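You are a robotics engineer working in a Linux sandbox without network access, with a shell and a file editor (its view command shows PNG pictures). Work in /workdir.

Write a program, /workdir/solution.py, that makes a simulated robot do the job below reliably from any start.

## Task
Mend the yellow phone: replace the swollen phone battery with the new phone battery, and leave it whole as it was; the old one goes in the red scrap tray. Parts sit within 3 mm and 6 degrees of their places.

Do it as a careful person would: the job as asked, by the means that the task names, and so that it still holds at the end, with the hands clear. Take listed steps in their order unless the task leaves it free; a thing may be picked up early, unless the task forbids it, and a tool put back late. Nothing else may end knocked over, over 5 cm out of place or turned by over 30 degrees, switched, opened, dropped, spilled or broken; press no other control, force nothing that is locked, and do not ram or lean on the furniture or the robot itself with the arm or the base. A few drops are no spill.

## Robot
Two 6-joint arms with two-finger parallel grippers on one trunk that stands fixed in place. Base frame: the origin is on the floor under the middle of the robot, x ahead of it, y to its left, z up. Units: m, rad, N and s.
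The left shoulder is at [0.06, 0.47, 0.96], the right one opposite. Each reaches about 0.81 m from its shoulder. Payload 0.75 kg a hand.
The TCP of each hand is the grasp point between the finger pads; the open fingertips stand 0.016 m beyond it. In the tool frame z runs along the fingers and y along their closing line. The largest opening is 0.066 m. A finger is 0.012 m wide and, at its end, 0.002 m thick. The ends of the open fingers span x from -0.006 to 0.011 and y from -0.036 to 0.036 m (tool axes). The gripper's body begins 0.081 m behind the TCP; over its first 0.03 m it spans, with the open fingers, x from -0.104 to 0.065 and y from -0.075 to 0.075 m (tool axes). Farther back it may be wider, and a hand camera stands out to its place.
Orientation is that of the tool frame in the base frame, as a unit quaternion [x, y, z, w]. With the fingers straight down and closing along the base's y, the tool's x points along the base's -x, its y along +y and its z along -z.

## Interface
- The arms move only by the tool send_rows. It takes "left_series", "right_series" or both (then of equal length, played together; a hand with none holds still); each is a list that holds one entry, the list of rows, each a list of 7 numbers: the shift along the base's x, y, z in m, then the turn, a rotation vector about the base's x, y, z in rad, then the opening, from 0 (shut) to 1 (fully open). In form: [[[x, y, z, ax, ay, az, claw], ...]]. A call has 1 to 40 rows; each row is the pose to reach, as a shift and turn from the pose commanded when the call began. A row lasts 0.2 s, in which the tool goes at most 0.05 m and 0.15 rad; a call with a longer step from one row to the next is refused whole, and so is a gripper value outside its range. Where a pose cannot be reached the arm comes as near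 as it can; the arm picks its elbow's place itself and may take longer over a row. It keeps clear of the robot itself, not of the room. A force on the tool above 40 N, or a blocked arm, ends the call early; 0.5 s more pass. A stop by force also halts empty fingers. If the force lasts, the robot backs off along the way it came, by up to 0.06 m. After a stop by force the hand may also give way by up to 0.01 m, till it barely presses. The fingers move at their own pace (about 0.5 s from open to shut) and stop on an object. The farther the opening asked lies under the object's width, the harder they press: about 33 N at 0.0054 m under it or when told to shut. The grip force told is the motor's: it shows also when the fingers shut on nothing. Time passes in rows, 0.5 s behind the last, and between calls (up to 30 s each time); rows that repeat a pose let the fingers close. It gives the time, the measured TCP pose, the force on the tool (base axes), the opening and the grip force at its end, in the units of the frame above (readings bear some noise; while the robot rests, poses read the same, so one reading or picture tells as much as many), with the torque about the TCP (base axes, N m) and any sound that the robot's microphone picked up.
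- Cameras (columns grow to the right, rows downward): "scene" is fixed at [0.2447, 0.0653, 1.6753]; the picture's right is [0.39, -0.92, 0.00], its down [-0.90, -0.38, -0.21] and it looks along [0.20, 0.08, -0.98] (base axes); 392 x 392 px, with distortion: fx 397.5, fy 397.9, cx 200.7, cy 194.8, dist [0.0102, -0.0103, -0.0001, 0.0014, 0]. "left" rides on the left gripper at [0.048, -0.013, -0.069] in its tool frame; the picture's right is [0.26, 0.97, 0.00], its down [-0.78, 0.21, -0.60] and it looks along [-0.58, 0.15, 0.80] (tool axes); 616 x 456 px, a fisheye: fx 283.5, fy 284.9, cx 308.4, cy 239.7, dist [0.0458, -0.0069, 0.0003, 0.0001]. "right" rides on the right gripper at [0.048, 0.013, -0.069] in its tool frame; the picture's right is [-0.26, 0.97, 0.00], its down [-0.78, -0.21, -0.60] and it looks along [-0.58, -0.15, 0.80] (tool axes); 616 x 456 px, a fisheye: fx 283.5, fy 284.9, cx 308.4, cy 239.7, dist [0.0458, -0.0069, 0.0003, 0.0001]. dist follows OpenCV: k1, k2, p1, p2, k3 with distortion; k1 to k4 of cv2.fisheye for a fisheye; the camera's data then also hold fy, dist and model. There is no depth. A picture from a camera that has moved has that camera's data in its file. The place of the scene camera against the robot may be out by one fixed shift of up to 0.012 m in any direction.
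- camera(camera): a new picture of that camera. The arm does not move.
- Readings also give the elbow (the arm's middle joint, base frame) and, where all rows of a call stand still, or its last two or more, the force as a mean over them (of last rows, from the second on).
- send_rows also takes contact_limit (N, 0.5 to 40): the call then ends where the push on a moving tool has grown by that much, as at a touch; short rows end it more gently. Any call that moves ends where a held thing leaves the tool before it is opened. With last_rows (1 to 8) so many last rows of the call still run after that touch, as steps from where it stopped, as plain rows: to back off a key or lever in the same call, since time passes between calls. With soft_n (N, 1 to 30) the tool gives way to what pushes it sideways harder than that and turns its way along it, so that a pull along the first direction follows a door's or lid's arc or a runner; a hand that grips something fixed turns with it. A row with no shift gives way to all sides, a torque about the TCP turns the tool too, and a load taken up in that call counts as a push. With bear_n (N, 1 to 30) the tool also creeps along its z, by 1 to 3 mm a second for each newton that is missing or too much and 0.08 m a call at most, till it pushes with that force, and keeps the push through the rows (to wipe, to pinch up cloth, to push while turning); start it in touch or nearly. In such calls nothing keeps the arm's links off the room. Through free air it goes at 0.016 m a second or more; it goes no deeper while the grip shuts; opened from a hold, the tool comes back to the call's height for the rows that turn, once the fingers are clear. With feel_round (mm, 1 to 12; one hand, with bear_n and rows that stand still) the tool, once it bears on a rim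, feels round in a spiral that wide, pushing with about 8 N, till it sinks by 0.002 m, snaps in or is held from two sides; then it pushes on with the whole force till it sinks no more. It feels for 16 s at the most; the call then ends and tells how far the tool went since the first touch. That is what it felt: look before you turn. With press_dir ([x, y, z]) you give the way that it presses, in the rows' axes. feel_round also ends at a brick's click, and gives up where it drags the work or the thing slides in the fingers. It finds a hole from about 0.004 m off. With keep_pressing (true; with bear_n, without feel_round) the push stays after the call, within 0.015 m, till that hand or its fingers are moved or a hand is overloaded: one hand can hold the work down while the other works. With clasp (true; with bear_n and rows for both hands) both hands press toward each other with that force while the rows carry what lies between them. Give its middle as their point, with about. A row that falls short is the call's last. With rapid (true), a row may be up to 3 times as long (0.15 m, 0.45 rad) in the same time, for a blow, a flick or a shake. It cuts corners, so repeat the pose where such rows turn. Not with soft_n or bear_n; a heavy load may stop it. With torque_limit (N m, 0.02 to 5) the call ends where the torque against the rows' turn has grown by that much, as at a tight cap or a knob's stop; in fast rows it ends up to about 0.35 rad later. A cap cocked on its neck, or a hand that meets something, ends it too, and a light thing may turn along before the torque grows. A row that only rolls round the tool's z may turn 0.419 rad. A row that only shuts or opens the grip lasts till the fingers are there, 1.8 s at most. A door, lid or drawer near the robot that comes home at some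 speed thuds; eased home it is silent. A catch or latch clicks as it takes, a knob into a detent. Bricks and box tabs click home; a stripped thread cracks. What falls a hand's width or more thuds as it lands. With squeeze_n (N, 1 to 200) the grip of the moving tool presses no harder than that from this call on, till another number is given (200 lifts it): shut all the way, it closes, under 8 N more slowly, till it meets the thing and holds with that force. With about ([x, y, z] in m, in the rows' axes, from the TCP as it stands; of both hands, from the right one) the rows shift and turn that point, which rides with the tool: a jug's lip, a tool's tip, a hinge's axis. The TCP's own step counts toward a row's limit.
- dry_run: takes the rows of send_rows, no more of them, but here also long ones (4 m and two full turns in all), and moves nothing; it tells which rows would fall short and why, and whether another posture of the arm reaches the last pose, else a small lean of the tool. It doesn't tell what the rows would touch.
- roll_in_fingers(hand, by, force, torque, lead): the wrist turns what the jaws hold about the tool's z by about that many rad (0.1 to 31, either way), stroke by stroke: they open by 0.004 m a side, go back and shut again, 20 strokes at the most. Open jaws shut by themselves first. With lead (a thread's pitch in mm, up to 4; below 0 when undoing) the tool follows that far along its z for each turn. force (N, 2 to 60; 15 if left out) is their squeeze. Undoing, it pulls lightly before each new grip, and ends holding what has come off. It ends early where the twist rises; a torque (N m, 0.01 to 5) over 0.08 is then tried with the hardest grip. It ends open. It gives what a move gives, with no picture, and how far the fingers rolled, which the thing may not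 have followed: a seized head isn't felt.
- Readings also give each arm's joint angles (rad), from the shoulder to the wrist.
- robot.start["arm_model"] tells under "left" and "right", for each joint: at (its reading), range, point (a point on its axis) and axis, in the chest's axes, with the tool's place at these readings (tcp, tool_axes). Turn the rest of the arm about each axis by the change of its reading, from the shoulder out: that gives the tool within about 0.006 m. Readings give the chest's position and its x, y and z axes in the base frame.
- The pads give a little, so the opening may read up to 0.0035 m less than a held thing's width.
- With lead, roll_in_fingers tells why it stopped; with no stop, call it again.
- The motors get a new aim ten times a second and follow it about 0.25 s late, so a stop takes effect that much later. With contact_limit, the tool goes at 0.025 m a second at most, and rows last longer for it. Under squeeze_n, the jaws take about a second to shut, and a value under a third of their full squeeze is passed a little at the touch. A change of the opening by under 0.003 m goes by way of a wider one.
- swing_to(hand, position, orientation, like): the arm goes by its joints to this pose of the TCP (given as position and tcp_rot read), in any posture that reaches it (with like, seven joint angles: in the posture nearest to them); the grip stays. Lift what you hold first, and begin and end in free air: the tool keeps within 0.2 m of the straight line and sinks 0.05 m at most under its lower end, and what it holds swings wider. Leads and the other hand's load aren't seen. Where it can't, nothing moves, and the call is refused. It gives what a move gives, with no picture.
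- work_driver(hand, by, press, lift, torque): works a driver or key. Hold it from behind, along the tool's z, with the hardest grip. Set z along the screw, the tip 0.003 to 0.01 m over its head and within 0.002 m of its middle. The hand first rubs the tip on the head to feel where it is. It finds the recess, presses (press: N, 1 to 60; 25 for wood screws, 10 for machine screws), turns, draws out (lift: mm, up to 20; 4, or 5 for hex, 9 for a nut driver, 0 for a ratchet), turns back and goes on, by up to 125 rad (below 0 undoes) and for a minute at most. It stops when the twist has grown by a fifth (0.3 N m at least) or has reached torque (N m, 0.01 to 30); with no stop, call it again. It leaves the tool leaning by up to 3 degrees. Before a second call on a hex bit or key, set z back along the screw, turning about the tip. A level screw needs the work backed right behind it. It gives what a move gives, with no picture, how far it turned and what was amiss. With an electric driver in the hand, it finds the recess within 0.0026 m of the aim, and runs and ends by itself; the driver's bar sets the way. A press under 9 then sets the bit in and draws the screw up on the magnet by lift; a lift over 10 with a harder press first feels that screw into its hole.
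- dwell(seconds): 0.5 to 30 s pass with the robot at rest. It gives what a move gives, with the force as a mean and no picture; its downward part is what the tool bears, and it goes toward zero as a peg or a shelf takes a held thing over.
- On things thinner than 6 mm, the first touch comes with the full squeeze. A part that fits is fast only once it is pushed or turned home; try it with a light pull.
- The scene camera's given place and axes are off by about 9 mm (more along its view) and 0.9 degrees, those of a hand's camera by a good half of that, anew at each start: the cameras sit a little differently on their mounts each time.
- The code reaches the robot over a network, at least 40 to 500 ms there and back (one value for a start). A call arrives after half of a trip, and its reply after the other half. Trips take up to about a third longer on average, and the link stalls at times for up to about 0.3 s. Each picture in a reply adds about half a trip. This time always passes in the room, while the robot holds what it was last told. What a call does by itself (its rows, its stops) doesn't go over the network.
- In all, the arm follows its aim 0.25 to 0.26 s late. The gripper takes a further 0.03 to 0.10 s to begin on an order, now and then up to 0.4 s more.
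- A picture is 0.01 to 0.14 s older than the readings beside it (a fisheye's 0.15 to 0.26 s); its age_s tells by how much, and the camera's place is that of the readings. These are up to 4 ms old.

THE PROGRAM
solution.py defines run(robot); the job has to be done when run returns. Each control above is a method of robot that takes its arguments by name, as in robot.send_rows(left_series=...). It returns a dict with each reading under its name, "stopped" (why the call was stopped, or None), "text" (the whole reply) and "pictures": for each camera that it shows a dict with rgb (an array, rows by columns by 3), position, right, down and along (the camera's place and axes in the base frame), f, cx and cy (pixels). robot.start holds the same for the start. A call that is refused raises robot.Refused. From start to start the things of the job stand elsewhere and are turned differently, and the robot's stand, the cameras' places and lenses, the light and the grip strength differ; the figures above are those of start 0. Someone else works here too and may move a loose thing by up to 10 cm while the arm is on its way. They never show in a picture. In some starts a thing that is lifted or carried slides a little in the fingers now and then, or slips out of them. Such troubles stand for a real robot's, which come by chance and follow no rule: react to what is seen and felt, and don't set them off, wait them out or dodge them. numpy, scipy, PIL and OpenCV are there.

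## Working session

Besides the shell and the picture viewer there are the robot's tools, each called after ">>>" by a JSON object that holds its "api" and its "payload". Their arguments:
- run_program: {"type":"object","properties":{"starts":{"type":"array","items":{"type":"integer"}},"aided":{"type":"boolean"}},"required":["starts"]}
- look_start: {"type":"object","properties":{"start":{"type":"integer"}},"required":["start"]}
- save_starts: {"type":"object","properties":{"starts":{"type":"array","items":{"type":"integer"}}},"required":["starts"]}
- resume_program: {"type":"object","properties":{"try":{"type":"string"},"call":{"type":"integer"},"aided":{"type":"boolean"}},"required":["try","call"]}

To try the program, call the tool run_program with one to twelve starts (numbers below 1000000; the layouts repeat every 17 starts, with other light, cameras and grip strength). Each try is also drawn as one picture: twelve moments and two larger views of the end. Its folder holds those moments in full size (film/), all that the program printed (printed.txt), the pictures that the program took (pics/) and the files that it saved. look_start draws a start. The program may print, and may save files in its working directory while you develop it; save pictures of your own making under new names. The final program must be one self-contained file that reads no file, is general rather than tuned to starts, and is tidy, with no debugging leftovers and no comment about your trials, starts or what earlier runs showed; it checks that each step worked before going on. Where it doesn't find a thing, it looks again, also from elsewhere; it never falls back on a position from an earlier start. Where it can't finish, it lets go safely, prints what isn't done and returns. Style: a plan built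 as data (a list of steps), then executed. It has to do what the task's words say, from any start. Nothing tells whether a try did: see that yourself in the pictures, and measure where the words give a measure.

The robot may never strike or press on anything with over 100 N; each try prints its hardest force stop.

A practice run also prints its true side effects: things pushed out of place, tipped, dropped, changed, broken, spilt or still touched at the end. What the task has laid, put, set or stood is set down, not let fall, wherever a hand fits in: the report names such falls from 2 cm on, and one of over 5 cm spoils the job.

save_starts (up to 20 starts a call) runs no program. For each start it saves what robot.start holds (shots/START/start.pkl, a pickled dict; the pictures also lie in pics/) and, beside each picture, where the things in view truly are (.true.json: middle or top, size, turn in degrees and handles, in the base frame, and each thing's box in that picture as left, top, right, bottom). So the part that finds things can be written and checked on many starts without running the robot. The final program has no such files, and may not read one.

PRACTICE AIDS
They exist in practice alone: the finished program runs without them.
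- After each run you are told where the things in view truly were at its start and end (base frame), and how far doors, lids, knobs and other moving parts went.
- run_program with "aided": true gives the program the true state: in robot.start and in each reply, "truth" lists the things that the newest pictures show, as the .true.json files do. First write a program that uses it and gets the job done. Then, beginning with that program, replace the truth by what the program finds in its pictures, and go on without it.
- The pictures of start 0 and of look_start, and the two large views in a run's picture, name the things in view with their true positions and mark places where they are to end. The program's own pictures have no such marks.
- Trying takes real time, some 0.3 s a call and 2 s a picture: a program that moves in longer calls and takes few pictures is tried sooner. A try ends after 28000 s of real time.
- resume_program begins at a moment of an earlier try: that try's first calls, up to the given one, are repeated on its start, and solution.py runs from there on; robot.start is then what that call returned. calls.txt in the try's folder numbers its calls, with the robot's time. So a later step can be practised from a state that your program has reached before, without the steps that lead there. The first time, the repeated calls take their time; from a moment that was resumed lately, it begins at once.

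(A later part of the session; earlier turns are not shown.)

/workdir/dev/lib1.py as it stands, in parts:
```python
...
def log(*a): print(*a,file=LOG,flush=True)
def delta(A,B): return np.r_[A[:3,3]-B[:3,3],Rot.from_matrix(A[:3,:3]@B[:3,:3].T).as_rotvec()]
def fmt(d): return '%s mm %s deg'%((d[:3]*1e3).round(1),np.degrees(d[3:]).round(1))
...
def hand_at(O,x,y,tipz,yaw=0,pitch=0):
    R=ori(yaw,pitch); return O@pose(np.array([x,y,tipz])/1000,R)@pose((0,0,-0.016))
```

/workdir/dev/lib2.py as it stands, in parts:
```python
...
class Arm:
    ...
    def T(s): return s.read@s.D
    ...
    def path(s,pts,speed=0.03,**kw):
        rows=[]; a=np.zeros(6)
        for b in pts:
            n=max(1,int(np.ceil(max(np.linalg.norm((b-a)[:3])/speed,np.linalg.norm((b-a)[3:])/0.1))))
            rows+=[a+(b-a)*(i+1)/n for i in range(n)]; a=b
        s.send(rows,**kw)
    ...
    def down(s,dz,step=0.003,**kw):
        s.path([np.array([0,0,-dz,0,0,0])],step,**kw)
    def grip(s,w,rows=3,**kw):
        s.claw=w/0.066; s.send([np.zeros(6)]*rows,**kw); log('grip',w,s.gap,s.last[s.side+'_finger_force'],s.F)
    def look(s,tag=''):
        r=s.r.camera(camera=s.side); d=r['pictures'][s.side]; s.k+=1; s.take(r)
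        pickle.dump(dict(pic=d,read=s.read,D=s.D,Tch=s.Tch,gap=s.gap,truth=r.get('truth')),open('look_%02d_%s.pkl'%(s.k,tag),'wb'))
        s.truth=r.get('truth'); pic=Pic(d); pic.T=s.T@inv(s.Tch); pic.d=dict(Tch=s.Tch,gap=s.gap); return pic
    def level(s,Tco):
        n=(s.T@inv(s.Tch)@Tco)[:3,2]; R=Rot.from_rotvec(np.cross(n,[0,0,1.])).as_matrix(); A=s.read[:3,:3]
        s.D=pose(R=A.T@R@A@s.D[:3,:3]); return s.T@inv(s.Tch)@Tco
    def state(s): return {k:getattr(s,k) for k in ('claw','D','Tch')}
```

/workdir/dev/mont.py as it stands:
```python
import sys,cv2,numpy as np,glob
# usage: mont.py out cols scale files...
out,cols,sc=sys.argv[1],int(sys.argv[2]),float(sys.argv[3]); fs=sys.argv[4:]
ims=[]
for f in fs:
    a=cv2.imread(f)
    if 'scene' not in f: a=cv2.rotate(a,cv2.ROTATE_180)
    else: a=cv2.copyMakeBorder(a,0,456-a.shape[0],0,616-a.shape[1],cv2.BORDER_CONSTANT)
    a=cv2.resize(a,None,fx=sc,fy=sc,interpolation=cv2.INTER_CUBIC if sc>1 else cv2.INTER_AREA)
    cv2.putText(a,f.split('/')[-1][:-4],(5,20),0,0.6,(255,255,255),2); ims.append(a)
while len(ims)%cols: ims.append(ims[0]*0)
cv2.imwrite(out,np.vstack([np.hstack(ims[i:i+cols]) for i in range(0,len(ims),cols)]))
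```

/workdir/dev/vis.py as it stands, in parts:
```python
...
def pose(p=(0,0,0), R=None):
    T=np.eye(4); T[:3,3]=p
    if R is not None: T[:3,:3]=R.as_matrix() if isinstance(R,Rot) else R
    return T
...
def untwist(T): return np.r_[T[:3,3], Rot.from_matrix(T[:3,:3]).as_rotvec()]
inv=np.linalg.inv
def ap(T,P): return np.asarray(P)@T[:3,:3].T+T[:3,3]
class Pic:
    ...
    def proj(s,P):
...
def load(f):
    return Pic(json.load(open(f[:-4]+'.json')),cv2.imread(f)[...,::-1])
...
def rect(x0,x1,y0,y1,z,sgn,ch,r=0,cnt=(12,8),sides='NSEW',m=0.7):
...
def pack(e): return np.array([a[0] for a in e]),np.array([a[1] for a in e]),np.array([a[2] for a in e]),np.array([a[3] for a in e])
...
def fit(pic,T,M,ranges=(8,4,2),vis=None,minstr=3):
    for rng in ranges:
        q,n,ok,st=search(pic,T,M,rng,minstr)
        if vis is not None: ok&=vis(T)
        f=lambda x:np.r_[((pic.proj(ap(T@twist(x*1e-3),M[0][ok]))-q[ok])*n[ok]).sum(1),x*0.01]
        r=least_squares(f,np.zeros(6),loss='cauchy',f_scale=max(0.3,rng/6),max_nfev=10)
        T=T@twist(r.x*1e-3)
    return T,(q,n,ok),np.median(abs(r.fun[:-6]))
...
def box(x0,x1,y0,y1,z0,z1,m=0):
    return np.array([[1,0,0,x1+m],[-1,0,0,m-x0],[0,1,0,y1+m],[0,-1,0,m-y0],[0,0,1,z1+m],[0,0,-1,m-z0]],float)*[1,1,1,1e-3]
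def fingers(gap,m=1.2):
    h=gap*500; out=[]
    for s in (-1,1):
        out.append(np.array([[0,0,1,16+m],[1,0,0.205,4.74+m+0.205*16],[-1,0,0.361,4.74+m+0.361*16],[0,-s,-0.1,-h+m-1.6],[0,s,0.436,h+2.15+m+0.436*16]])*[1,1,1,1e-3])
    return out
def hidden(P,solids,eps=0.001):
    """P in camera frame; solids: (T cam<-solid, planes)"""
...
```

```bash
cd /workdir; cat runs/014_start2/log.txt
```

```text
  hook 0 [-0.8  3.6  0.3] mm [-0.3 -0.3  0.1] deg [ 0.9 -1.1  0.5] 5.8
  hook 1 [ 2.3 -0.7  0.9] mm [-0.3 -0.3  0. ] deg [0.9 0.  0.7] 7.7
8 [-0.3 -0.1 -3.7] [-0.1  0.1  0. ] [ 2.  -2.1  1.2]
8 [ 1.4  0.2 -0.5] [-0.2 -0.2  0. ] [ 1.4 -1.3  1.2]
8 [ 0.2  0.4 -3.3] [-0.1  0.   0. ] [ 1.  -2.2  1.2]
8 [-0.9  0.5 -4.3] [0.  0.2 0. ] [ 1.6 -1.6  0.1]
8 [-1.2  0.1 -4.2] [0.  0.2 0. ] [ 1.8 -1.4  0. ]
16 [-0.2  1.  -3.1] [0.  0.1 0.1] [ 1.2 -0.8  1.1]
16 [-0.4 -0.5 -3.6] [-0.1  0.1  0.1] [ 1.2 -0.3  0.3]
16 [ 0.4  0.6 -1.4] [-0.1  0.   0. ] [ 2.2 -1.6  1.6]
16 [-0.   0.2 -3.1] [-0.1  0.1  0. ] [ 1.  -1.6  0.6]
16 [-0.2  1.2 -3.1] [-0.1  0.1  0. ] [ 2.4 -1.2  0.9]
32 [ 0.1 -0.  -2.8] [-0.1  0.1  0.1] [ 2.4 -0.9  0.4]
32 [-0.4  0.7 -3.8] [-0.1  0.1  0.1] [ 2.7 -2.2  1.2]
32 [ 0.5  0.3 -2.4] [-0.1  0.   0.1] [ 2.  -0.8  0.7]
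32 [-1.6  0.9 -5.6] [0.1 0.3 0.1] [ 3.4 -1.9 -0.2]
32 [-0.7  1.5 -3.7] [0.  0.2 0.1] [ 3.1 -0.9 -0.5]
quad [-1.4  0.2 -4.5] [0.  0.2 0.1] [ 0.4 -0.6 -0.2]
quad [-1.3  0.2 -4.3] [0.  0.2 0.1] [ 2.9 -1.8  0.7]
quad [ 0.2 -0.2 -2.8] [-0.1  0.   0.1] [ 1.8 -0.9  1.2]
quad [-1.1  0.3 -4.8] [0.  0.2 0.1] [ 1.7 -0.8  0. ]
quad [-0.5 -0.  -4.3] [-0.1  0.1  0.1] [ 1.9 -0.7  0.4]
down [-0.7 -0.2 -4.6] [-0.1  0.1  0. ] [-0.5  0.   0.6]
down [-0.2 -0.  -5.5] [-0.2  0.   0. ] [ 0.8 -0.2  0.8]
down [-0.9 -0.4 -7.6] [-0.2  0.   0. ] [-0.2  0.3  0.4]
down [-0.4 -0.7 -8. ] [-0.2 -0.1  0.1] [ 0.4 -0.2  0.5]
down [-0.5 -0.5 -9.5] [-0.2 -0.1  0.1] [-1.1  0.7  0.4]
down [ -0.2  -0.7 -11.3] [-0.2 -0.1  0.1] [-0.3  0.5  1. ]
down [ -0.5  -0.7 -14.5] [-0.2 -0.1  0.1] [-0.3  0.   1.4]
down [  0.2  -0.9 -15.7] [-0.3 -0.2  0.1] [ 0.6 -0.1  0.4]
down [ -0.4  -0.8 -18.3] [-0.2 -0.1  0.1] [-0.2  0.4  0.7]
down [ -0.1  -1.  -19.6] [-0.2 -0.1  0.1] [-0.9  0.5  1.2]
down [  0.4  -1.  -21.8] [-0.3 -0.2  0.1] [1.  0.1 0.3]
down [  0.5  -1.  -22.9] [-0.3 -0.2  0.1] [ 0.4 -1.   0.6]
side [  0.3  -1.  -23.2] [-0.3 -0.2  0. ] [ 0.1 -0.2  0.7]
side [ -0.8  -1.1 -24.6] [-0.2 -0.1  0. ] [ 0.8  0.1 -0.1]
side [ -1.   -1.4 -25.4] [-0.2  0.   0.1] [ 1.6 -1.6  0.3]
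side [ -1.1  -1.5 -25.6] [-0.2  0.   0.1] [-1.6  1.   0.7]
side [ -1.2  -1.7 -25.8] [-0.2  0.   0.1] [-0.9  1.3  0. ]
side [ -1.6  -2.6 -26.8] [-0.1  0.1  0.1] [-1.8  0.8  0.5]
side [ -1.6  -2.6 -26.9] [-0.1  0.1  0.1] [-1.8  0.8  0.3]
side [ -1.5  -3.7 -26.9] [0.  0.2 0.1] [1.  0.1 1.1]
side [ -1.5  -3.8 -27.1] [0.  0.2 0.1] [ 1.  -0.3  0.4]
side [ -1.5  -3.9 -27.2] [0.  0.2 0.1] [ 1.1 -0.9  1. ]
side [ -1.9  -5.5 -27.8] [-0.1  0.1  0.1] [-0.7 -0.1  0.5]
side [ -2.   -5.5 -28. ] [0.  0.2 0.1] [-0.9  0.9  0.7]
side [ -2.2  -6.6 -28. ] [0.  0.2 0.1] [ 2.3 -0.7  0.2]
side [ -2.3  -6.8 -28.2] [0.  0.2 0.1] [ 1.2 -0.1  0. ]
in [ -1.8  -6.8 -28.3] [-0.1  0.1  0.1] [ 0.9 -0.8  1. ]
in [ -1.9  -7.  -28.7] [-0.1  0.1  0.1] [ 0.7 -0.6  1. ]
in [ -1.6  -7.6 -29.2] [-0.2  0.   0.1] [ 2.3 -1.5  0.2]
in [ -2.4  -7.6 -30.2] [-0.1  0.1  0.1] [ 0.  -0.8  1.3]
in [ -2.   -7.7 -30.4] [-0.2  0.   0.1] [ 1.6 -0.6 -0.1]
in [ -4.4  -7.6 -33.8] [0.  0.2 0.1] [ 1.8 -1.9 -0.2]
in [ -4.4  -7.6 -34. ] [0.  0.2 0.1] [ 1.2 -1.7 -0.7]
in [ -4.5  -7.7 -35.5] [0.  0.2 0.1] [0.  0.1 0.3]
in [ -5.2  -7.7 -37.2] [0.  0.1 0.1] [ 2.1 -2.5  0.2]
in [ -5.2  -7.7 -38.1] [-0.1  0.1  0.1] [ 1.9 -0.2  0.6]
in [ -6.6  -8.  -40.4] [0.  0.2 0.1] [ 2.4 -1.6  0.7]
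in [ -8.   -8.1 -42.6] [0.1 0.3 0.1] [ 1.5 -1.4 -0.3]
in [ -8.4  -8.1 -43.6] [0.1 0.3 0.1] [ 2.3 -1.7 -0.5]
in [ -8.9  -8.  -44.5] [0.1 0.3 0.1] [ 2.8 -1.2  0.3]
```

```bash
cd /workdir; cat >> dev/lib2.py <<'EOF'
    def goto(s,T,tol=0.0007,n=8,tz=0.002):
        for i in range(n):
            d=delta(T,s.T); far=np.linalg.norm(d[:3])>0.008
            if np.linalg.norm(d[:2])<tol and abs(d[2])<tz and np.linalg.norm(d[3:])<0.02: break
            if np.linalg.norm(d[3:])<0.015: d[3:]=0
            s.path([d*(1 if far else 0.7)],0.015 if far else 0.002)
        log('  goto',i,fmt(delta(s.T,T)),s.F)
    def descend(s,T,step=0.004,fmax=3.5,gain=0.5,n=14):
        F0=s.F[2]
        for i in range(n):
            d=delta(T,s.T)
            if d[2]>-0.0007: break
            s.path([np.r_[d[:2]*gain,max(d[2],-step),0,0,0]],0.002)
            log('    desc',fmt(delta(s.T,T)),s.F)
            if s.F[2]-F0>fmax: break
EOF
cat > dev/mod.py <<'EOF'
from vis import *
def phone_edges():
    e=rect(-91.6,91.6,-41.6,41.6,-12.66,1,'log',cnt=(24,10),m=5)
    e+=rect(-64,64,-29,29,-0.1,-1,'log',cnt=(20,8),m=8,sides='EW')
    e+=rect(64.1,75.3,-21.8,21.8,-0.6,1,'b',cnt=(4,10),m=1.5)+rect(-75.3,-64.1,-21.8,21.8,-0.6,1,'b',cnt=(4,10),m=1.5)
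    e+=rect(39.03,56.41,-22.53,-4.17,3.31,1,'log',cnt=(5,5),m=1.5)
    return e
def see(L,pic,T,edges,solids=(),ranges=(8,4,2)):
    M=pack(edges); sol=[(L.Tch,f) for f in fingers(L.gap)]
    return fit(pic,T,M,ranges,vis=lambda T:~hidden(ap(T,M[0]),sol+[(T if U is None else U,b) for U,b in solids]))
BODY=[(None,box(-63,63,-28,28,-10,-0.5)),(None,box(42,58,0,22,0,9))]
EOF
cat > dev/e6.py <<'EOF'
from mod import *
def run(robot):
    L = Arm(robot, 'left'); S,O=pickle.load(open('/workdir/runs/008_start0/state.pkl','rb')); L.D=S['D']; L.Tch=S['Tch']; L.claw=1.0
    P=O@pose((0,0,-0.0135))
    def phone(tag):
        nonlocal P
        pic=L.look(tag); T,obs,mad=see(L,pic,inv(pic.T)@P,phone_edges(),BODY); P=L.level(T); log('phone',mad,obs[2].sum(),fmt(untwist(P)))
    def truth(name):
        log([ (t['name'],t.get('middle'),t.get('turned')) if 'name' in t else t for t in L.truth if name in str(t)])
    for name,x,top,tip,w,px,py,bottom in (('coil',-11,9,3,0.058,-10,75,0),('connector',27,11,5.5,0.034,40,75,3),('swollen',-11,7,1.5,0.050,-110,110,0)):
        log('=====',name)
        L.grip(w); L.goto(hand_at(P,x,0,top+12),n=2); phone(name+'_far'); L.goto(hand_at(P,x,0,top+4)); phone(name+'_near')
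        L.descend(hand_at(P,x,0,tip)); L.look(name+'_pre')
        L.grip(0,5); L.look(name+'_shut')
        for k in range(7):
            L.down(-0.005); log('   up',fmt(delta(L.T,hand_at(P,x,0,tip))),L.F,L.gap)
        L.look(name+'_held'); truth(name)
        L.goto(hand_at(P,px,py,tip+25),n=1); L.goto(hand_at(P,px,py,tip-bottom-20+6),n=3)
        L.descend(hand_at(P,px,py,tip-bottom-20-4),step=0.003); L.look(name+'_down')
        L.grip(w); L.look(name+'_open'); L.down(-0.035,0.01); L.look(name+'_left'); truth(name)
        L.goto(hand_at(P,px,py,30),n=1)
        if name=='swollen': break
    L.grip(0.066)
    for a in [(0,0,45),(10,0,8),(-25,0,8),(0,20,15,-90),(15,15,12,-45),(0,90,-5,-90),(45,100,-5,-90),(10,75,-5),(-100,110,0)]:
        L.goto(hand_at(P,*a),n=2); L.look('view')
    log(L.truth)
    L.goto(hand_at(P,0,0,40),n=1); phone('end')
    pickle.dump((L.state(),P),open('state.pkl','wb'))
EOF
cat dev/lib2.py dev/e6.py > solution.py; python - <<'EOF'
import pickle
d=pickle.load(open('/workdir/runs/009_start0/look_10_in.pkl','rb')); print(d['truth'][:3])
EOF
```

```text
[{'name': 'new phone battery', 'centre': [0.376, 0.052, 0.778], 'size': [0.04, 0.062, 0.007], 'yaw': -84.0, 'tilt': 0, 'foot_top_z': [0.775, 0.782]}, {'name': 'charging coil plate', 'centre': [0.484, 0.188, 0.784], 'size': [0.049, 0.03, 0.009], 'yaw': -90.0, 'tilt': 0, 'foot_top_z': [0.78, 0.789]}, {'name': 'battery connector', 'centre': [0.517, 0.188, 0.787], 'size': [0.024, 0.021, 0.008], 'yaw': -90.0, 'tilt': 0, 'foot_top_z': [0.783, 0.791]}]
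```

>>> {"api": "resume_program", "payload": {"try": "runs/009_start0", "call": 98, "aided": true}}

```text
start 0: the program crashed; ended at 132 s after 4 calls; force stops 0; side effects: none; picture: runs/015_start0/film.png
truly, at the start (base frame, m): new phone battery middle [0.376, 0.052, 0.778], turned -84.0 degrees; phone back cover middle [0.495, 0.188, 0.787], turned -90.0 degrees; red scrap tray top [0.544, 0.072, 0.764], turned -80.0 degrees; battery rest middle [0.376, 0.052, 0.767], turned -84.0 degrees; red scrap tray middle [0.544, 0.072, 0.774], turned -80.0 degrees; microfibre cloth middle [0.447, 0.482, 0.761], its own corners [[0.548, 0.402, 0.761], [0.529, 0.578, 0.761], [0.352, 0.56, 0.761], [0.371, 0.384, 0.761]], 100% lying open; phone repair leaflet middle [0.724, 0.233, 0.893], turned -90.0 degrees
truly, at the end (base frame, m): new phone battery middle [0.376, 0.052, 0.778], turned -84.0 degrees; charging coil plate middle [0.484, 0.188, 0.784], turned -90.0 degrees; battery connector middle [0.517, 0.188, 0.787], turned -90.0 degrees; phone back cover middle [0.497, 0.316, 0.767], turned -90.0 degrees; swollen phone battery middle [0.484, 0.188, 0.783], turned -90.0 degrees; red scrap tray top [0.544, 0.072, 0.764], turned -80.0 degrees; red scrap tray middle [0.544, 0.072, 0.774], turned -80.0 degrees; battery rest middle [0.376, 0.052, 0.767], turned -84.0 degrees; phone repair leaflet middle [0.724, 0.233, 0.893], turned -90.0 degrees; microfibre cloth middle [0.447, 0.482, 0.761], its own corners [[0.548, 0.402, 0.761], [0.529, 0.578, 0.761], [0.352, 0.56, 0.761], [0.371, 0.384, 0.761]], 100% lying open
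Traceback (most recent call last):
  File "solution.py", line 78, in run
    L.grip(w); L.goto(hand_at(P,x,0,top+12),n=2); phone(name+'_far'); L.goto(hand_at(P,x,0,top+4)); phone(name+'_near')
                                                  ~~~~~^^^^^^^^^^^^^
  File "solution.py", line 73, in phone
    pic=L.look(tag); T,obs,mad=see(L,pic,inv(pic.T)@P,phone_edges(),BODY); P=L.level(T); log('phone',mad,obs[2].sum(),fmt(untwist(P)))
  File "solution.py", line 45, in look
    r=s.r.camera(camera=s.side); d=r['pictures'][s.side]; s.k+=1; s.take(r)
                                                                  ~~~~~~^^^
  File "solution.py", line 12, in take
    s.read=pose(r[k+'_position'],Rot.from_quat(r[k+'_tcp_rot'])); s.gap=r[k+'_finger_gap']; s.F=np.array(r[k+'_ft_force']); s.tq=np.array(r[k+'_wrist_torque'])
                ~^^^^^^^^^^^^^^^
KeyError: 'left_position'
```

```bash
cd /workdir; cut -c1-260 runs/015_start0/log.txt
```

```text
===== coil
grip 0.058 0.058 0.1 [ 2.3 -0.9 -0.8]
  goto 1 [-0.6  0.2 -0.3] mm [ 0.  -0.2 -0.1] deg [ 3.  -1.5  0.1]
```

```bash
cd /workdir; sed -i 's/s.k+=1; s.take(r)/s.k+=1/' dev/lib2.py; python - <<'EOF'
import re
s=open('/workdir/dev/e6.py').read()
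s=s.replace("0.058,-10,75,0)","0.058,-115,72,0)").replace("0.034,40,75,3)","0.034,40,68,3)").replace("0.050,-110,110,0)","0.050,-115,150,0)")
s=s.replace("(0,90,-5,-90),(45,100,-5,-90),(10,75,-5),(-100,110,0)","(40,90,5,-90),(60,68,0),(40,68,10,90),(-100,72,0),(-115,100,0,-90),(-110,150,0)")
s=s.replace("log([ (t['name'],t.get('middle'),t.get('turned')) if 'name' in t else t for t in L.truth if name in str(t)])","log([(t['centre'],t['yaw'],t['tilt']) for t in L.truth if name in t['name']])").replace("(40,68,10,90),","")
open('/workdir/dev/e6.py','w').write(s)
EOF
cat dev/lib2.py dev/e6.py > solution.py
```

```text
(no output)
```

>>> {"api": "resume_program", "payload": {"try": "runs/009_start0", "call": 98, "aided": true}}

```text
start 0: the program ran to its end; ended at 307 s after 151 calls; force stops 0; side effects: none; picture: runs/016_start0/film.png
truly, at the start (base frame, m): new phone battery middle [0.376, 0.052, 0.778], turned -84.0 degrees; phone back cover middle [0.495, 0.188, 0.787], turned -90.0 degrees; red scrap tray top [0.544, 0.072, 0.764], turned -80.0 degrees; battery rest middle [0.376, 0.052, 0.767], turned -84.0 degrees; red scrap tray middle [0.544, 0.072, 0.774], turned -80.0 degrees; microfibre cloth middle [0.447, 0.482, 0.761], its own corners [[0.548, 0.402, 0.761], [0.529, 0.578, 0.761], [0.352, 0.56, 0.761], [0.371, 0.384, 0.761]], 100% lying open; phone repair leaflet middle [0.724, 0.233, 0.893], turned -90.0 degrees
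truly, at the end (base frame, m): new phone battery middle [0.376, 0.052, 0.778], turned -84.0 degrees; charging coil plate middle [0.382, 0.262, 0.764], turned -90.0 degrees; battery connector middle [0.532, 0.254, 0.763], turned -90.0 degrees; phone back cover middle [0.461, 0.322, 0.767], turned -94.0 degrees; swollen phone battery middle [0.367, 0.344, 0.763], turned -94.0 degrees; red scrap tray top [0.544, 0.072, 0.764], turned -80.0 degrees; red scrap tray middle [0.544, 0.072, 0.774], turned -80.0 degrees; battery rest middle [0.376, 0.052, 0.767], turned -84.0 degrees; phone repair leaflet middle [0.724, 0.233, 0.893], turned -90.0 degrees; microfibre cloth middle [0.447, 0.482, 0.761], its own corners [[0.548, 0.402, 0.761], [0.529, 0.578, 0.761], [0.352, 0.56, 0.761], [0.371, 0.384, 0.761]], 100% lying open
```

```bash
cd /workdir; cut -c1-200 runs/016_start0/log.txt
```

```text
===== coil
grip 0.058 0.058 0.1 [ 2.3 -0.9 -0.8]
  goto 1 [ 0.1 -0.3  1.1] mm [-0.1 -0.4 -0.1] deg [ 3.8 -1.2 -0.6]
phone 0.12601185170371193 150 [497.4 185.7 780.9] mm [ 0.   0.  -1.2] deg
  goto 7 [-0.7 -0.3 -1.9] mm [0.2 0.2 0.1] deg [-2.8  1.8  0.7]
phone 0.12222646962303942 143 [497.6 185.8 780.8] mm [-0.   0.  -1.2] deg
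    desc [-0.8 -0.4  7. ] mm [0.3 0.2 0.1] deg [-1.5  1.3  0.6]
    desc [-0.5 -0.7  4.2] mm [0.3 0.2 0.1] deg [-2.1  1.8  0.8]
    desc [-0.3 -0.6 -1.2] mm [0.4 0.2 0.2] deg [-2.5  0.7  1. ]
grip 0 0.0481 32.8 [-3.4  0.6  2.9]
   up [ 0.2 -1.  -1.7] mm [0.3 0.5 0. ] deg [-1.4 -0.3  0.8] 0.0481
   up [-0.6  0.5 -1.5] mm [0.7 0.9 0. ] deg [ 2.  -1.3 -1.4] 0.0481
   up [-0.7  0.8  0.3] mm [0.8 1.  0. ] deg [ 3.5 -2.  -3.8] 0.0481
   up [-2.2  0.6  3.6] mm [0.8 1.5 0. ] deg [-0.1 -2.2 -2.7] 0.0481
   up [-1.7  2.3  9.8] mm [0.9 1.6 0. ] deg [ 0.2 -0.7 -1.9] 0.0481
   up [-2.   2.5 13.5] mm [1.  1.7 0. ] deg [-0.4  0.  -2. ] 0.0481
   up [-2.2  2.7 19.6] mm [1.  1.7 0. ] deg [ 0.   0.  -0.8] 0.0481
[([0.482, 0.191, 0.806], -90.0, 1)]
  goto 0 [ 6.8 -5.6 11.2] mm [-0.3 -0.9 -0.1] deg [ 2.7 -1.6  0.1]
  goto 2 [-3.5  3.1 -2. ] mm [0.2 0.4 0.1] deg [-2.2  0.9  0.2]
    desc [-2.1  2.2  5.6] mm [0.2 0.6 0.1] deg [-1.4  2.1  0.8]
    desc [-0.5  1.1  2.5] mm [0.2 0.6 0.3] deg [-1.3  1.3  2.4]
    desc [0.5 0.8 2.1] mm [0.1 0.3 0.5] deg [-2.8  2.3  7.1]
grip 0.058 0.0586 1.5 [-4.5  4.1  7.8]
[([0.382, 0.262, 0.764], -90.0, 0)]
  goto 0 [ 1.7 -0.4  1.2] mm [ 0.1 -0.1 -0.1] deg [ 0.5 -0.2 -1.4]
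===== connector
grip 0.034 0.0341 0.0 [ 1.3 -0.4 -1. ]
  goto 1 [-0.2 -1.5  1.2] mm [-0.3 -0.6  0. ] deg [-4.2  2.5 -0.5]
phone 0.10152663123751662 97 [497.7 187.1 781.1] mm [-0.   0.  -1.3] deg
  goto 4 [ 0.3  0.2 -0.7] mm [-0.3 -0.3 -0. ] deg [ 2.5 -1.6  0.1]
phone 0.08697291632691237 88 [498.1 186.8 780.7] mm [-0.   0.  -1.4] deg
    desc [0.1 0.2 5.6] mm [-0.3 -0.3  0.1] deg [-0.5  1.4  0.8]
    desc [ 1.  -0.2  4.2] mm [-0.4 -0.5  0.1] deg [-0.2 -1.   0.3]
    desc [ 0.4  0.4 -1.4] mm [-0.3 -0.4  0.2] deg [-0.1  0.2  1.4]
grip 0 0.0236 33.1 [-3.1 -0.2  2.2]
   up [ 0.1  0.  -2. ] mm [-0.3 -0.3  0.2] deg [-0.1 -1.8 -2.5] 0.0236
   up [-0.   0.  -1.9] mm [-0.3 -0.3  0.2] deg [ 4.  -3.4 -6.6] 0.0236
   up [-0.1  0.1 -1.8] mm [-0.1 -0.2  0.2] deg [  6.3  -4.5 -12.6] 0.0236
   up [-0.2  0.1 -1.7] mm [-0.1 -0.2  0.2] deg [ 10.1  -6.8 -17. ] 0.0236
   up [-0.3  0.1 -1.6] mm [-0.1 -0.2  0.2] deg [ 11.5  -8.5 -21.7] 0.0236
   ! None ['heard: pop']
   up [-5.2  4.7  9.5] mm [0.8 1.5 0.3] deg [ 1.4 -0.9 -1.8] 0.0228
   up [-5.6  4.8 13.5] mm [1.  1.5 0.2] deg [ 1.  -0.1 -1.2] 0.0228
[([0.512, 0.193, 0.803], -90.0, 2)]
  goto 0 [ 5.9 -2.5  5.7] mm [-0.4 -0.4  0.1] deg [ 4.4 -1.7 -0.3]
  goto 2 [-0.4  0.1 -2. ] mm [ 0.1  0.5 -0.2] deg [-3.6  2.3  0.6]
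    desc [-0.  -0.1  5.5] mm [ 0.1  0.5 -0.2] deg [-1.8  1.   1.4]
    desc [ 0.4 -0.2  3.6] mm [-0.1  0.4 -0.2] deg [-2.6  1.   1.7]
    desc [ 1.3 -0.6  1.8] mm [-0.   0.3 -0.2] deg [-1.9  1.1  2.8]
    desc [ 1.8 -0.8  1.8] mm [-0.1  0.1 -0.2] deg [-2.3  1.   5. ]
grip 0.034 0.0339 1.0 [-3.5  1.   4.7]
[([0.532, 0.254, 0.763], -90.0, 17)]
  goto 0 [ 0.6 -0.1 -0.3] mm [-0.   0.   0.1] deg [-0.9  0.5 -2. ]
===== swollen
grip 0.05 0.0498 0.0 [ 1.3 -0.8 -1.4]
  goto 1 [1.4 1.9 1.2] mm [ 0.1 -0.7  0.1] deg [ 4.2 -3.3 -0.5]
phone 0.13707859731445407 133 [497.6 186.  781.2] mm [ 0.  -0.  -1.1] deg
  goto 7 [ 0.2 -0.6 -0.3] mm [ 0.1  0.5 -0. ] deg [-3.6  1.4  0.1]
phone 0.11481697670221265 135 [497.2 185.8 780.9] mm [-0.  -0.  -1.2] deg
    desc [ 3.1 -1.6  8.7] mm [-0.1  0.2  0.1] deg [-0.6 -0.1  1.1]
    desc [ 2.7 -1.2  6. ] mm [-0.1 -0.1  0.1] deg [ 0.9 -0.3  1.1]
    desc [ 1.2 -0.1  2.3] mm [-0.1 -0.1  0.1] deg [ 1.  -0.7  0.8]
    desc [ 1.3 -0.2 -0.1] mm [-0.1 -0.1  0.1] deg [0.5 0.1 1.3]
grip 0 0.0388 32.9 [ 0.5 -2.   5.3]
   up [ 1.2  0.2 -0.4] mm [-0.1 -0.1  0.1] deg [ 1.9 -1.6  2.2] 0.0388
   up [ 0.9  0.5 -0.2] mm [-0.1  0.   0.1] deg [ 4.7 -4.2 -4.1] 0.0388
   up [0.8 0.5 0.1] mm [-0.1  0.   0.1] deg [ 6.6 -6.5 -6.8] 0.0388
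   up [-3.   3.6  3.2] mm [0.9 1.4 0.2] deg [ 0.6 -1.6 -3.2] 0.0388
   up [-4.2  5.   6.3] mm [1.2 1.7 0.2] deg [ 0.5 -0.3 -1.9] 0.0388
   up [-4.6  5.1 11.1] mm [1.2 1.7 0.2] deg [ 0.2 -0.4 -1.8] 0.0388
   up [-4.7  5.2 15.6] mm [ 1.3  1.9 -0.1] deg [-0.3 -0.1 -1.9] 0.0388
[([0.478, 0.194, 0.8], -90.0, 2)]
  goto 0 [ 5.8 -6.3 16.2] mm [-1.  -1.   0.1] deg [ 2.  -1.5 -1.3]
  goto 2 [-2.8  1.9 -1.9] mm [ 0.1  0.2 -0.4] deg [-2.5  0.6  0.9]
    desc [-1.9  1.5  4.9] mm [ 0.2  0.3 -0.3] deg [-2.  -0.2  1. ]
    desc [-0.4  1.1  3.6] mm [ 0.1  0.3 -0.1] deg [-2.5  1.2  3.1]
    desc [0.8 0.7 3.3] mm [-0.  -0.  -0.1] deg [-4.7  2.   9.5]
grip 0.05 0.0498 0.1 [ 1.  -0.5 -0.8]
[([0.382, 0.34, 0.763], -91.0, 0)]
  goto 0 [ 1.9  0.5 -0.8] mm [0.3 0.1 0.2] deg [-0.4  0.7 -1.1]
grip 0.066 0.0658 0.1 [-0.7  0.6 -1.4]
  goto 1 [ 3.  -0.8  0.9] mm [ 0.1 -0.8  0.2] deg [-1.   0.9 -0.4]
  goto 1 [-2.2 -1.5 -0.4] mm [ 0.2 -0.7  0.2] deg [-3.2  0.4  0.5]
  goto 1 [-0.5 -0.6  0.4] mm [ 0.5 -0.3  0.2] deg [ 3.4 -2.8 -0.6]
  goto 1 [ 1.4 -1.1  0.5] mm [-0.5  0.1 -0.4] deg [ 2.  -1.   0.8]
  goto 1 [-0.3  0.9 -0.5] mm [0.8 0.  0.1] deg [-3.1  1.4  0. ]
  goto 1 [ 2.   2.  -0.3] mm [-0.6  0.3  0.3] deg [ 1.6 -0.2  0.4]
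  goto 1 [-0.3 -1.8  0.9] mm [ 0.8  0.3 -0. ] deg [-0.9  0.9  1.2]
  goto 1 [ 1.5 -0.2 -0.9] mm [ 0.1 -0.   0.1] deg [ 1.3 -2.1 -1.6]
  goto 1 [0.6 1.5 0.9] mm [-0.3  0.7 -0.2] deg [ 2.2 -1.2 -1.4]
  goto 1 [-0.9 -0.6  0.7] mm [0.9 0.5 0.4] deg [ 2.3 -0.4 -1.4]
[{'name': 'new phone battery', 'centre': [0.376, 0.052, 0.778], 'size': [0.04, 0.062, 0.007], 'yaw': -84.0, 'tilt': 0, 'foot_top_z': [0.775, 0.782]}, {'name': 'charging coil plate', 'centre': [0.382, 
  goto 0 [-0.6  4.2 -1.5] mm [ 0.1 -0.1 -0. ] deg [-4.1  1.8  0. ]
phone 0.09779743191351237 144 [497.5 185.9 780.9] mm [ 0.   0.  -1.3] deg
```

```bash
cd /workdir; python - <<'EOF'
import pickle,glob
last=None
for f in sorted(glob.glob('runs/016_start0/look_*.pkl')):
    d=pickle.load(open(f,'rb')); t=[(t['name'][:8],t['centre'],t['yaw']) for t in d['truth'] if 'cover' in t['name'] or 'swollen' in t['name']]
    if t!=last: print(f[-22:],t)
    last=t
EOF
ls runs/016_start0/pics/*.png | wc -l;  python dev/mont.py w/m.png 4 0.8 $(ls runs/016_start0/pics/*left.png | tail -35 | sed -n '4p;5p;7p;8p;11p;13p;15p;16p;19p;21p;23p;24p')
```

```text
0/look_01_coil_far.pkl [('phone ba', [0.497, 0.316, 0.767], -90.0), ('swollen ', [0.484, 0.188, 0.783], -90.0)]
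ok_21_swollen_held.pkl [('phone ba', [0.497, 0.316, 0.767], -90.0), ('swollen ', [0.478, 0.194, 0.8], -90.0)]
ok_22_swollen_down.pkl [('phone ba', [0.497, 0.316, 0.767], -90.0), ('swollen ', [0.382, 0.34, 0.763], -91.0)]
tart0/look_32_view.pkl [('phone ba', [0.461, 0.322, 0.767], -94.0), ('swollen ', [0.367, 0.344, 0.763], -94.0)]
35
```

View /workdir/w/m.png

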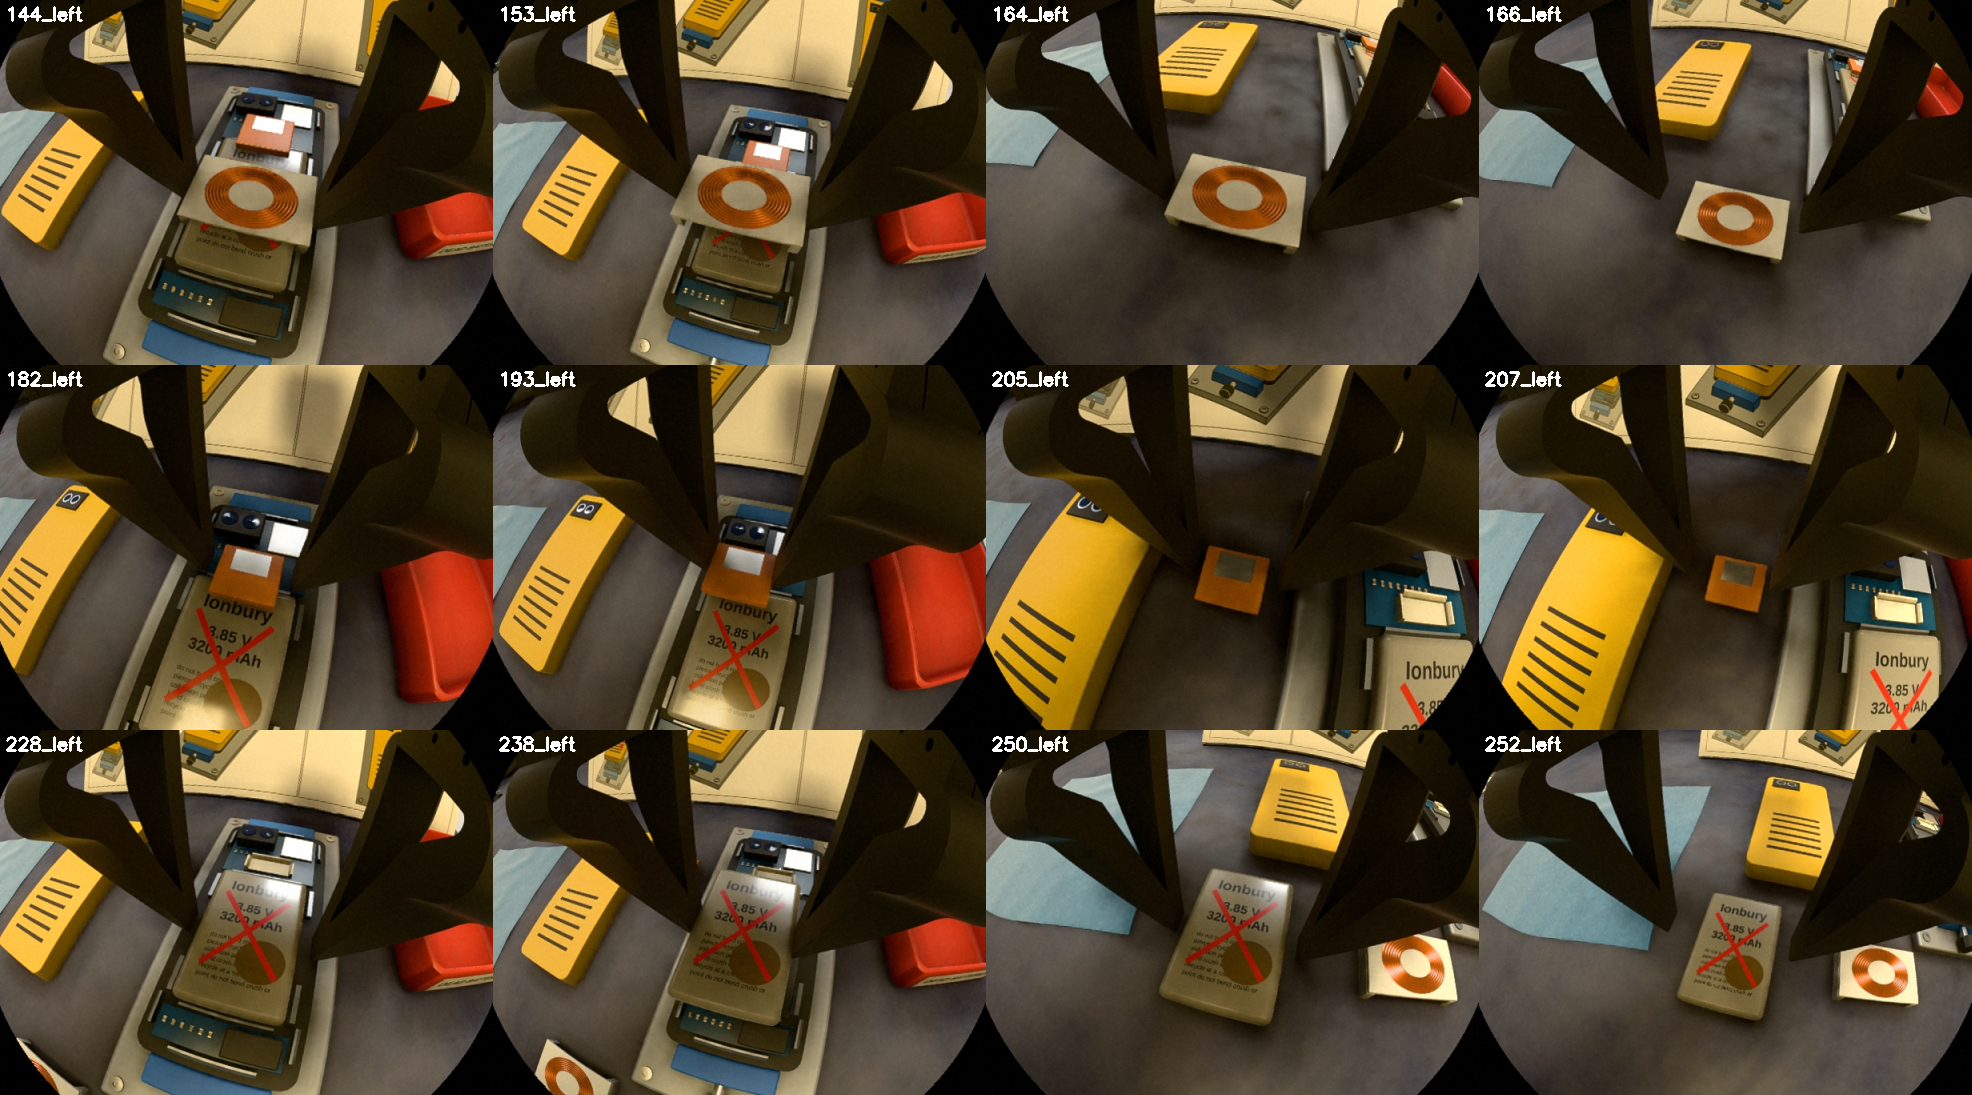

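```bash
cd /workdir; cat > dev/m5.py <<'EOF'
import sys; sys.path.insert(0,'dev')
from mod import *
import glob,pickle
def loadlook(f):
    d=pickle.load(open(f,'rb')); pic=Pic(d['pic']); pic.T=d['read']@d['D']@inv(d['Tch']); pic.d=d; return pic
S,P=pickle.load(open('runs/016_start0/state.pkl','rb'))
pics={int(f.split('_')[-2] if f.count('_')==3 else f.split('_')[-3]):loadlook(f) for f in sorted(glob.glob('runs/016_start0/look_*.pkl'))}
def crop(pic,p,r,sc):
    u,v=pic.proj(ap(inv(pic.T),p)); M=np.array([[-sc,0,r*sc+u*sc],[0,-sc,r*sc+v*sc]],float)
    return cv2.warpAffine(np.ascontiguousarray(pic.rgb[...,::-1]),M,(2*r*sc,2*r*sc),flags=cv2.INTER_CUBIC)
if __name__=='__main__':
    a=[crop(pics[i],ap(P,[0.01,0,0]),120,3) for i in (26,28,29)]
    b=[crop(pics[i],ap(P,[0.037,0.068,-0.016]),60,6) for i in (28,30,31)]
    cv2.imwrite('w/a.png',np.vstack([np.hstack(a),np.hstack([np.clip(x*1.7,0,255).astype(np.uint8) for x in b])]))
EOF
python dev/m5.py
```

```text
(no output)
```

View /workdir/w/a.png

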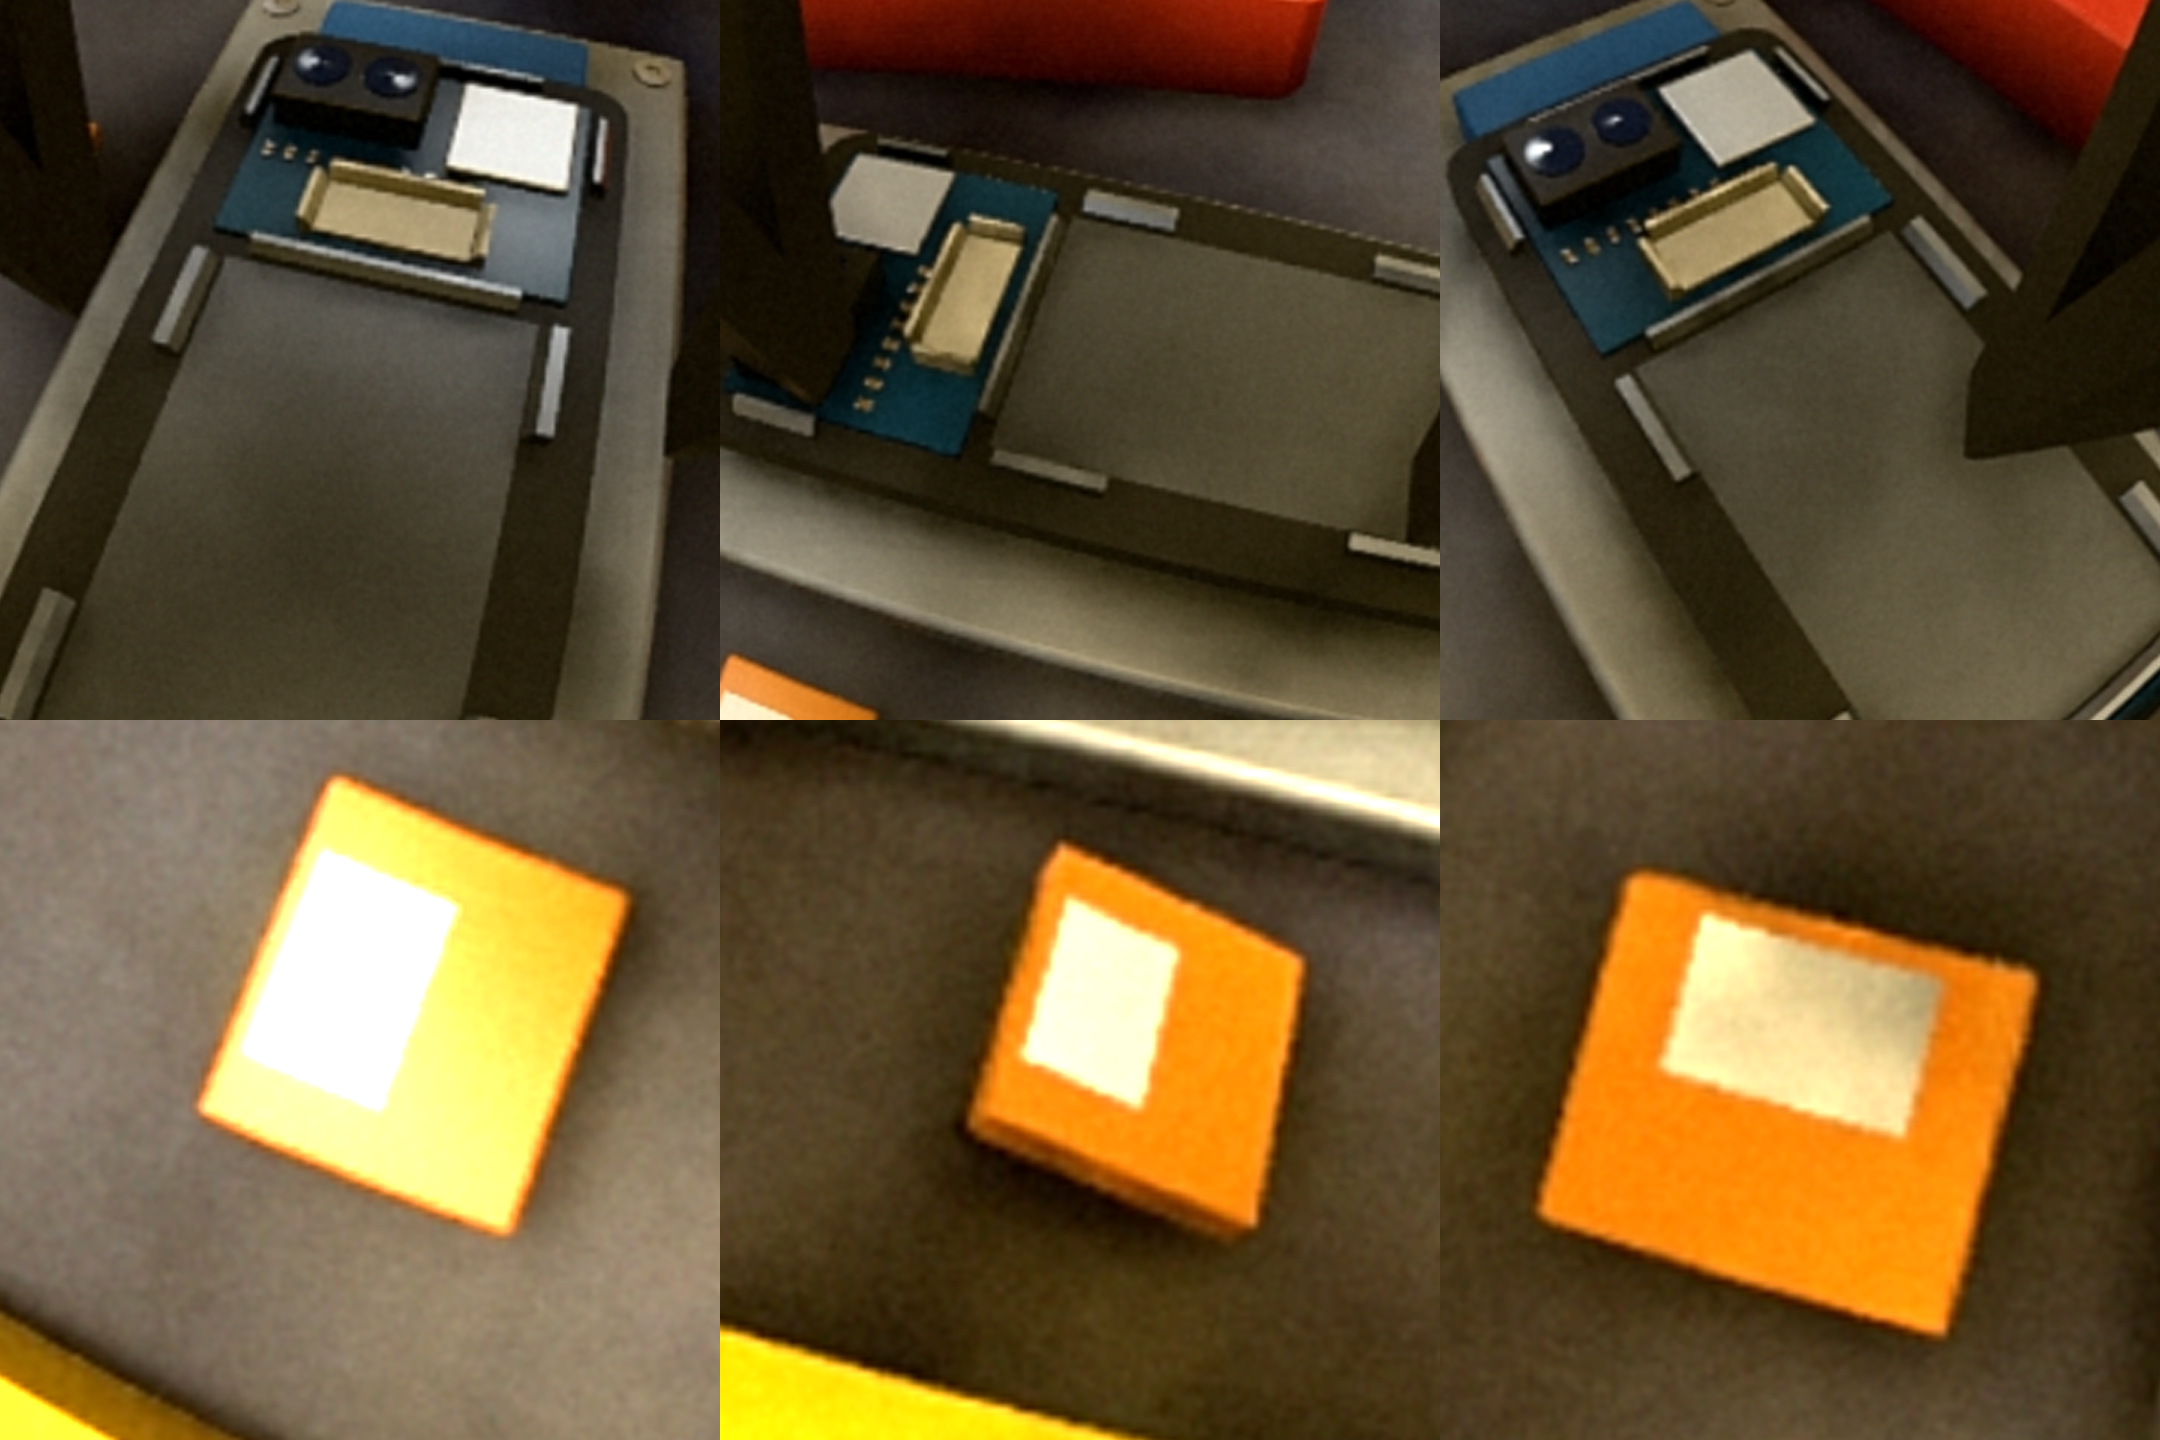

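```bash
cd /workdir; python - <<'EOF'
import pickle,numpy as np,sys
sys.path.insert(0,'dev')
from vis import *; from kin import Kin; from plot import scatter
np.set_printoptions(linewidth=200,suppress=True)
st=pickle.load(open('shots/0/start.pkl','rb')); K=Kin(st,'left')
L=pickle.load(open('runs/007_start0/stairs.pkl','rb')); S=[];Tq=[]
for p,R,r,_ in L:
    q=K.ik(pose(r['left_position'],Rot.from_quat(r['left_tcp_rot'])),np.array(r['left_joint angles'])[K.k]); qc=K.ik(pose(p,Rot.from_quat(R)),q); J=K.fk(q)[1]
    S.append(qc-q); Tq.append(J.T@np.r_[r['left_ft_force'],r['left_wrist_torque']])
S=np.array(S); Tq=np.array(Tq)
for j in range(6):
    a=np.polyfit(S[:,j],Tq[:,j],1); print(j,a.round(2),'res',np.std(Tq[:,j]-np.polyval(a,S[:,j])).round(2),'slack',np.percentile(S[:,j],[3,50,97]).round(4),'tau',np.percentile(Tq[:,j],[3,50,97]).round(2))
print(J.round(3))
print(np.corrcoef(np.c_[S,Tq].T)[:6,6:].round(2))
EOF
```

```text
0 [-24.84  -0.03] res 0.23 slack [-0.0064 -0.0002  0.0043] tau [-0.46 -0.02  0.45]
1 [6.61 0.11] res 0.44 slack [-0.0175  0.0016  0.0143] tau [-0.66  0.15  0.97]
2 [-89.8   -1.81] res 0.47 slack [-0.0353 -0.0215 -0.0074] tau [-1.32  0.24  1.36]
3 [16.4  -0.08] res 0.1 slack [0.0019 0.0042 0.0054] tau [-0.19 -0.01  0.17]
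4 [93.58 -0.84] res 0.49 slack [0.0041 0.0099 0.0152] tau [-0.96  0.11  0.91]
5 [-6.55 -0.02] res 0.02 slack [-0.0078 -0.0017  0.0031] tau [-0.06 -0.01  0.07]
[[-0.281 -0.091 -0.254 -0.103 -0.167  0.   ]
 [-0.431  0.06   0.166 -0.158  0.11   0.   ]
 [-0.    -0.514 -0.278 -0.001  0.003 -0.   ]
 [ 0.     0.547  0.547 -0.785  0.548  0.011]
 [ 0.     0.837  0.837  0.513  0.836 -0.012]
 [-1.     0.    -0.     0.346  0.004  1.   ]]
[[-0.35  0.18  0.04 -0.49 -0.01 -0.73]
 [ 0.08  0.14  0.69  0.11  0.81  0.09]
 [-0.13 -0.6  -0.85 -0.13 -0.83 -0.04]
 [ 0.12 -0.09 -0.02  0.14  0.01  0.1 ]
 [ 0.11  0.37  0.52  0.1   0.51  0.02]
 [-0.35  0.18  0.04 -0.48 -0.01 -0.71]]
```

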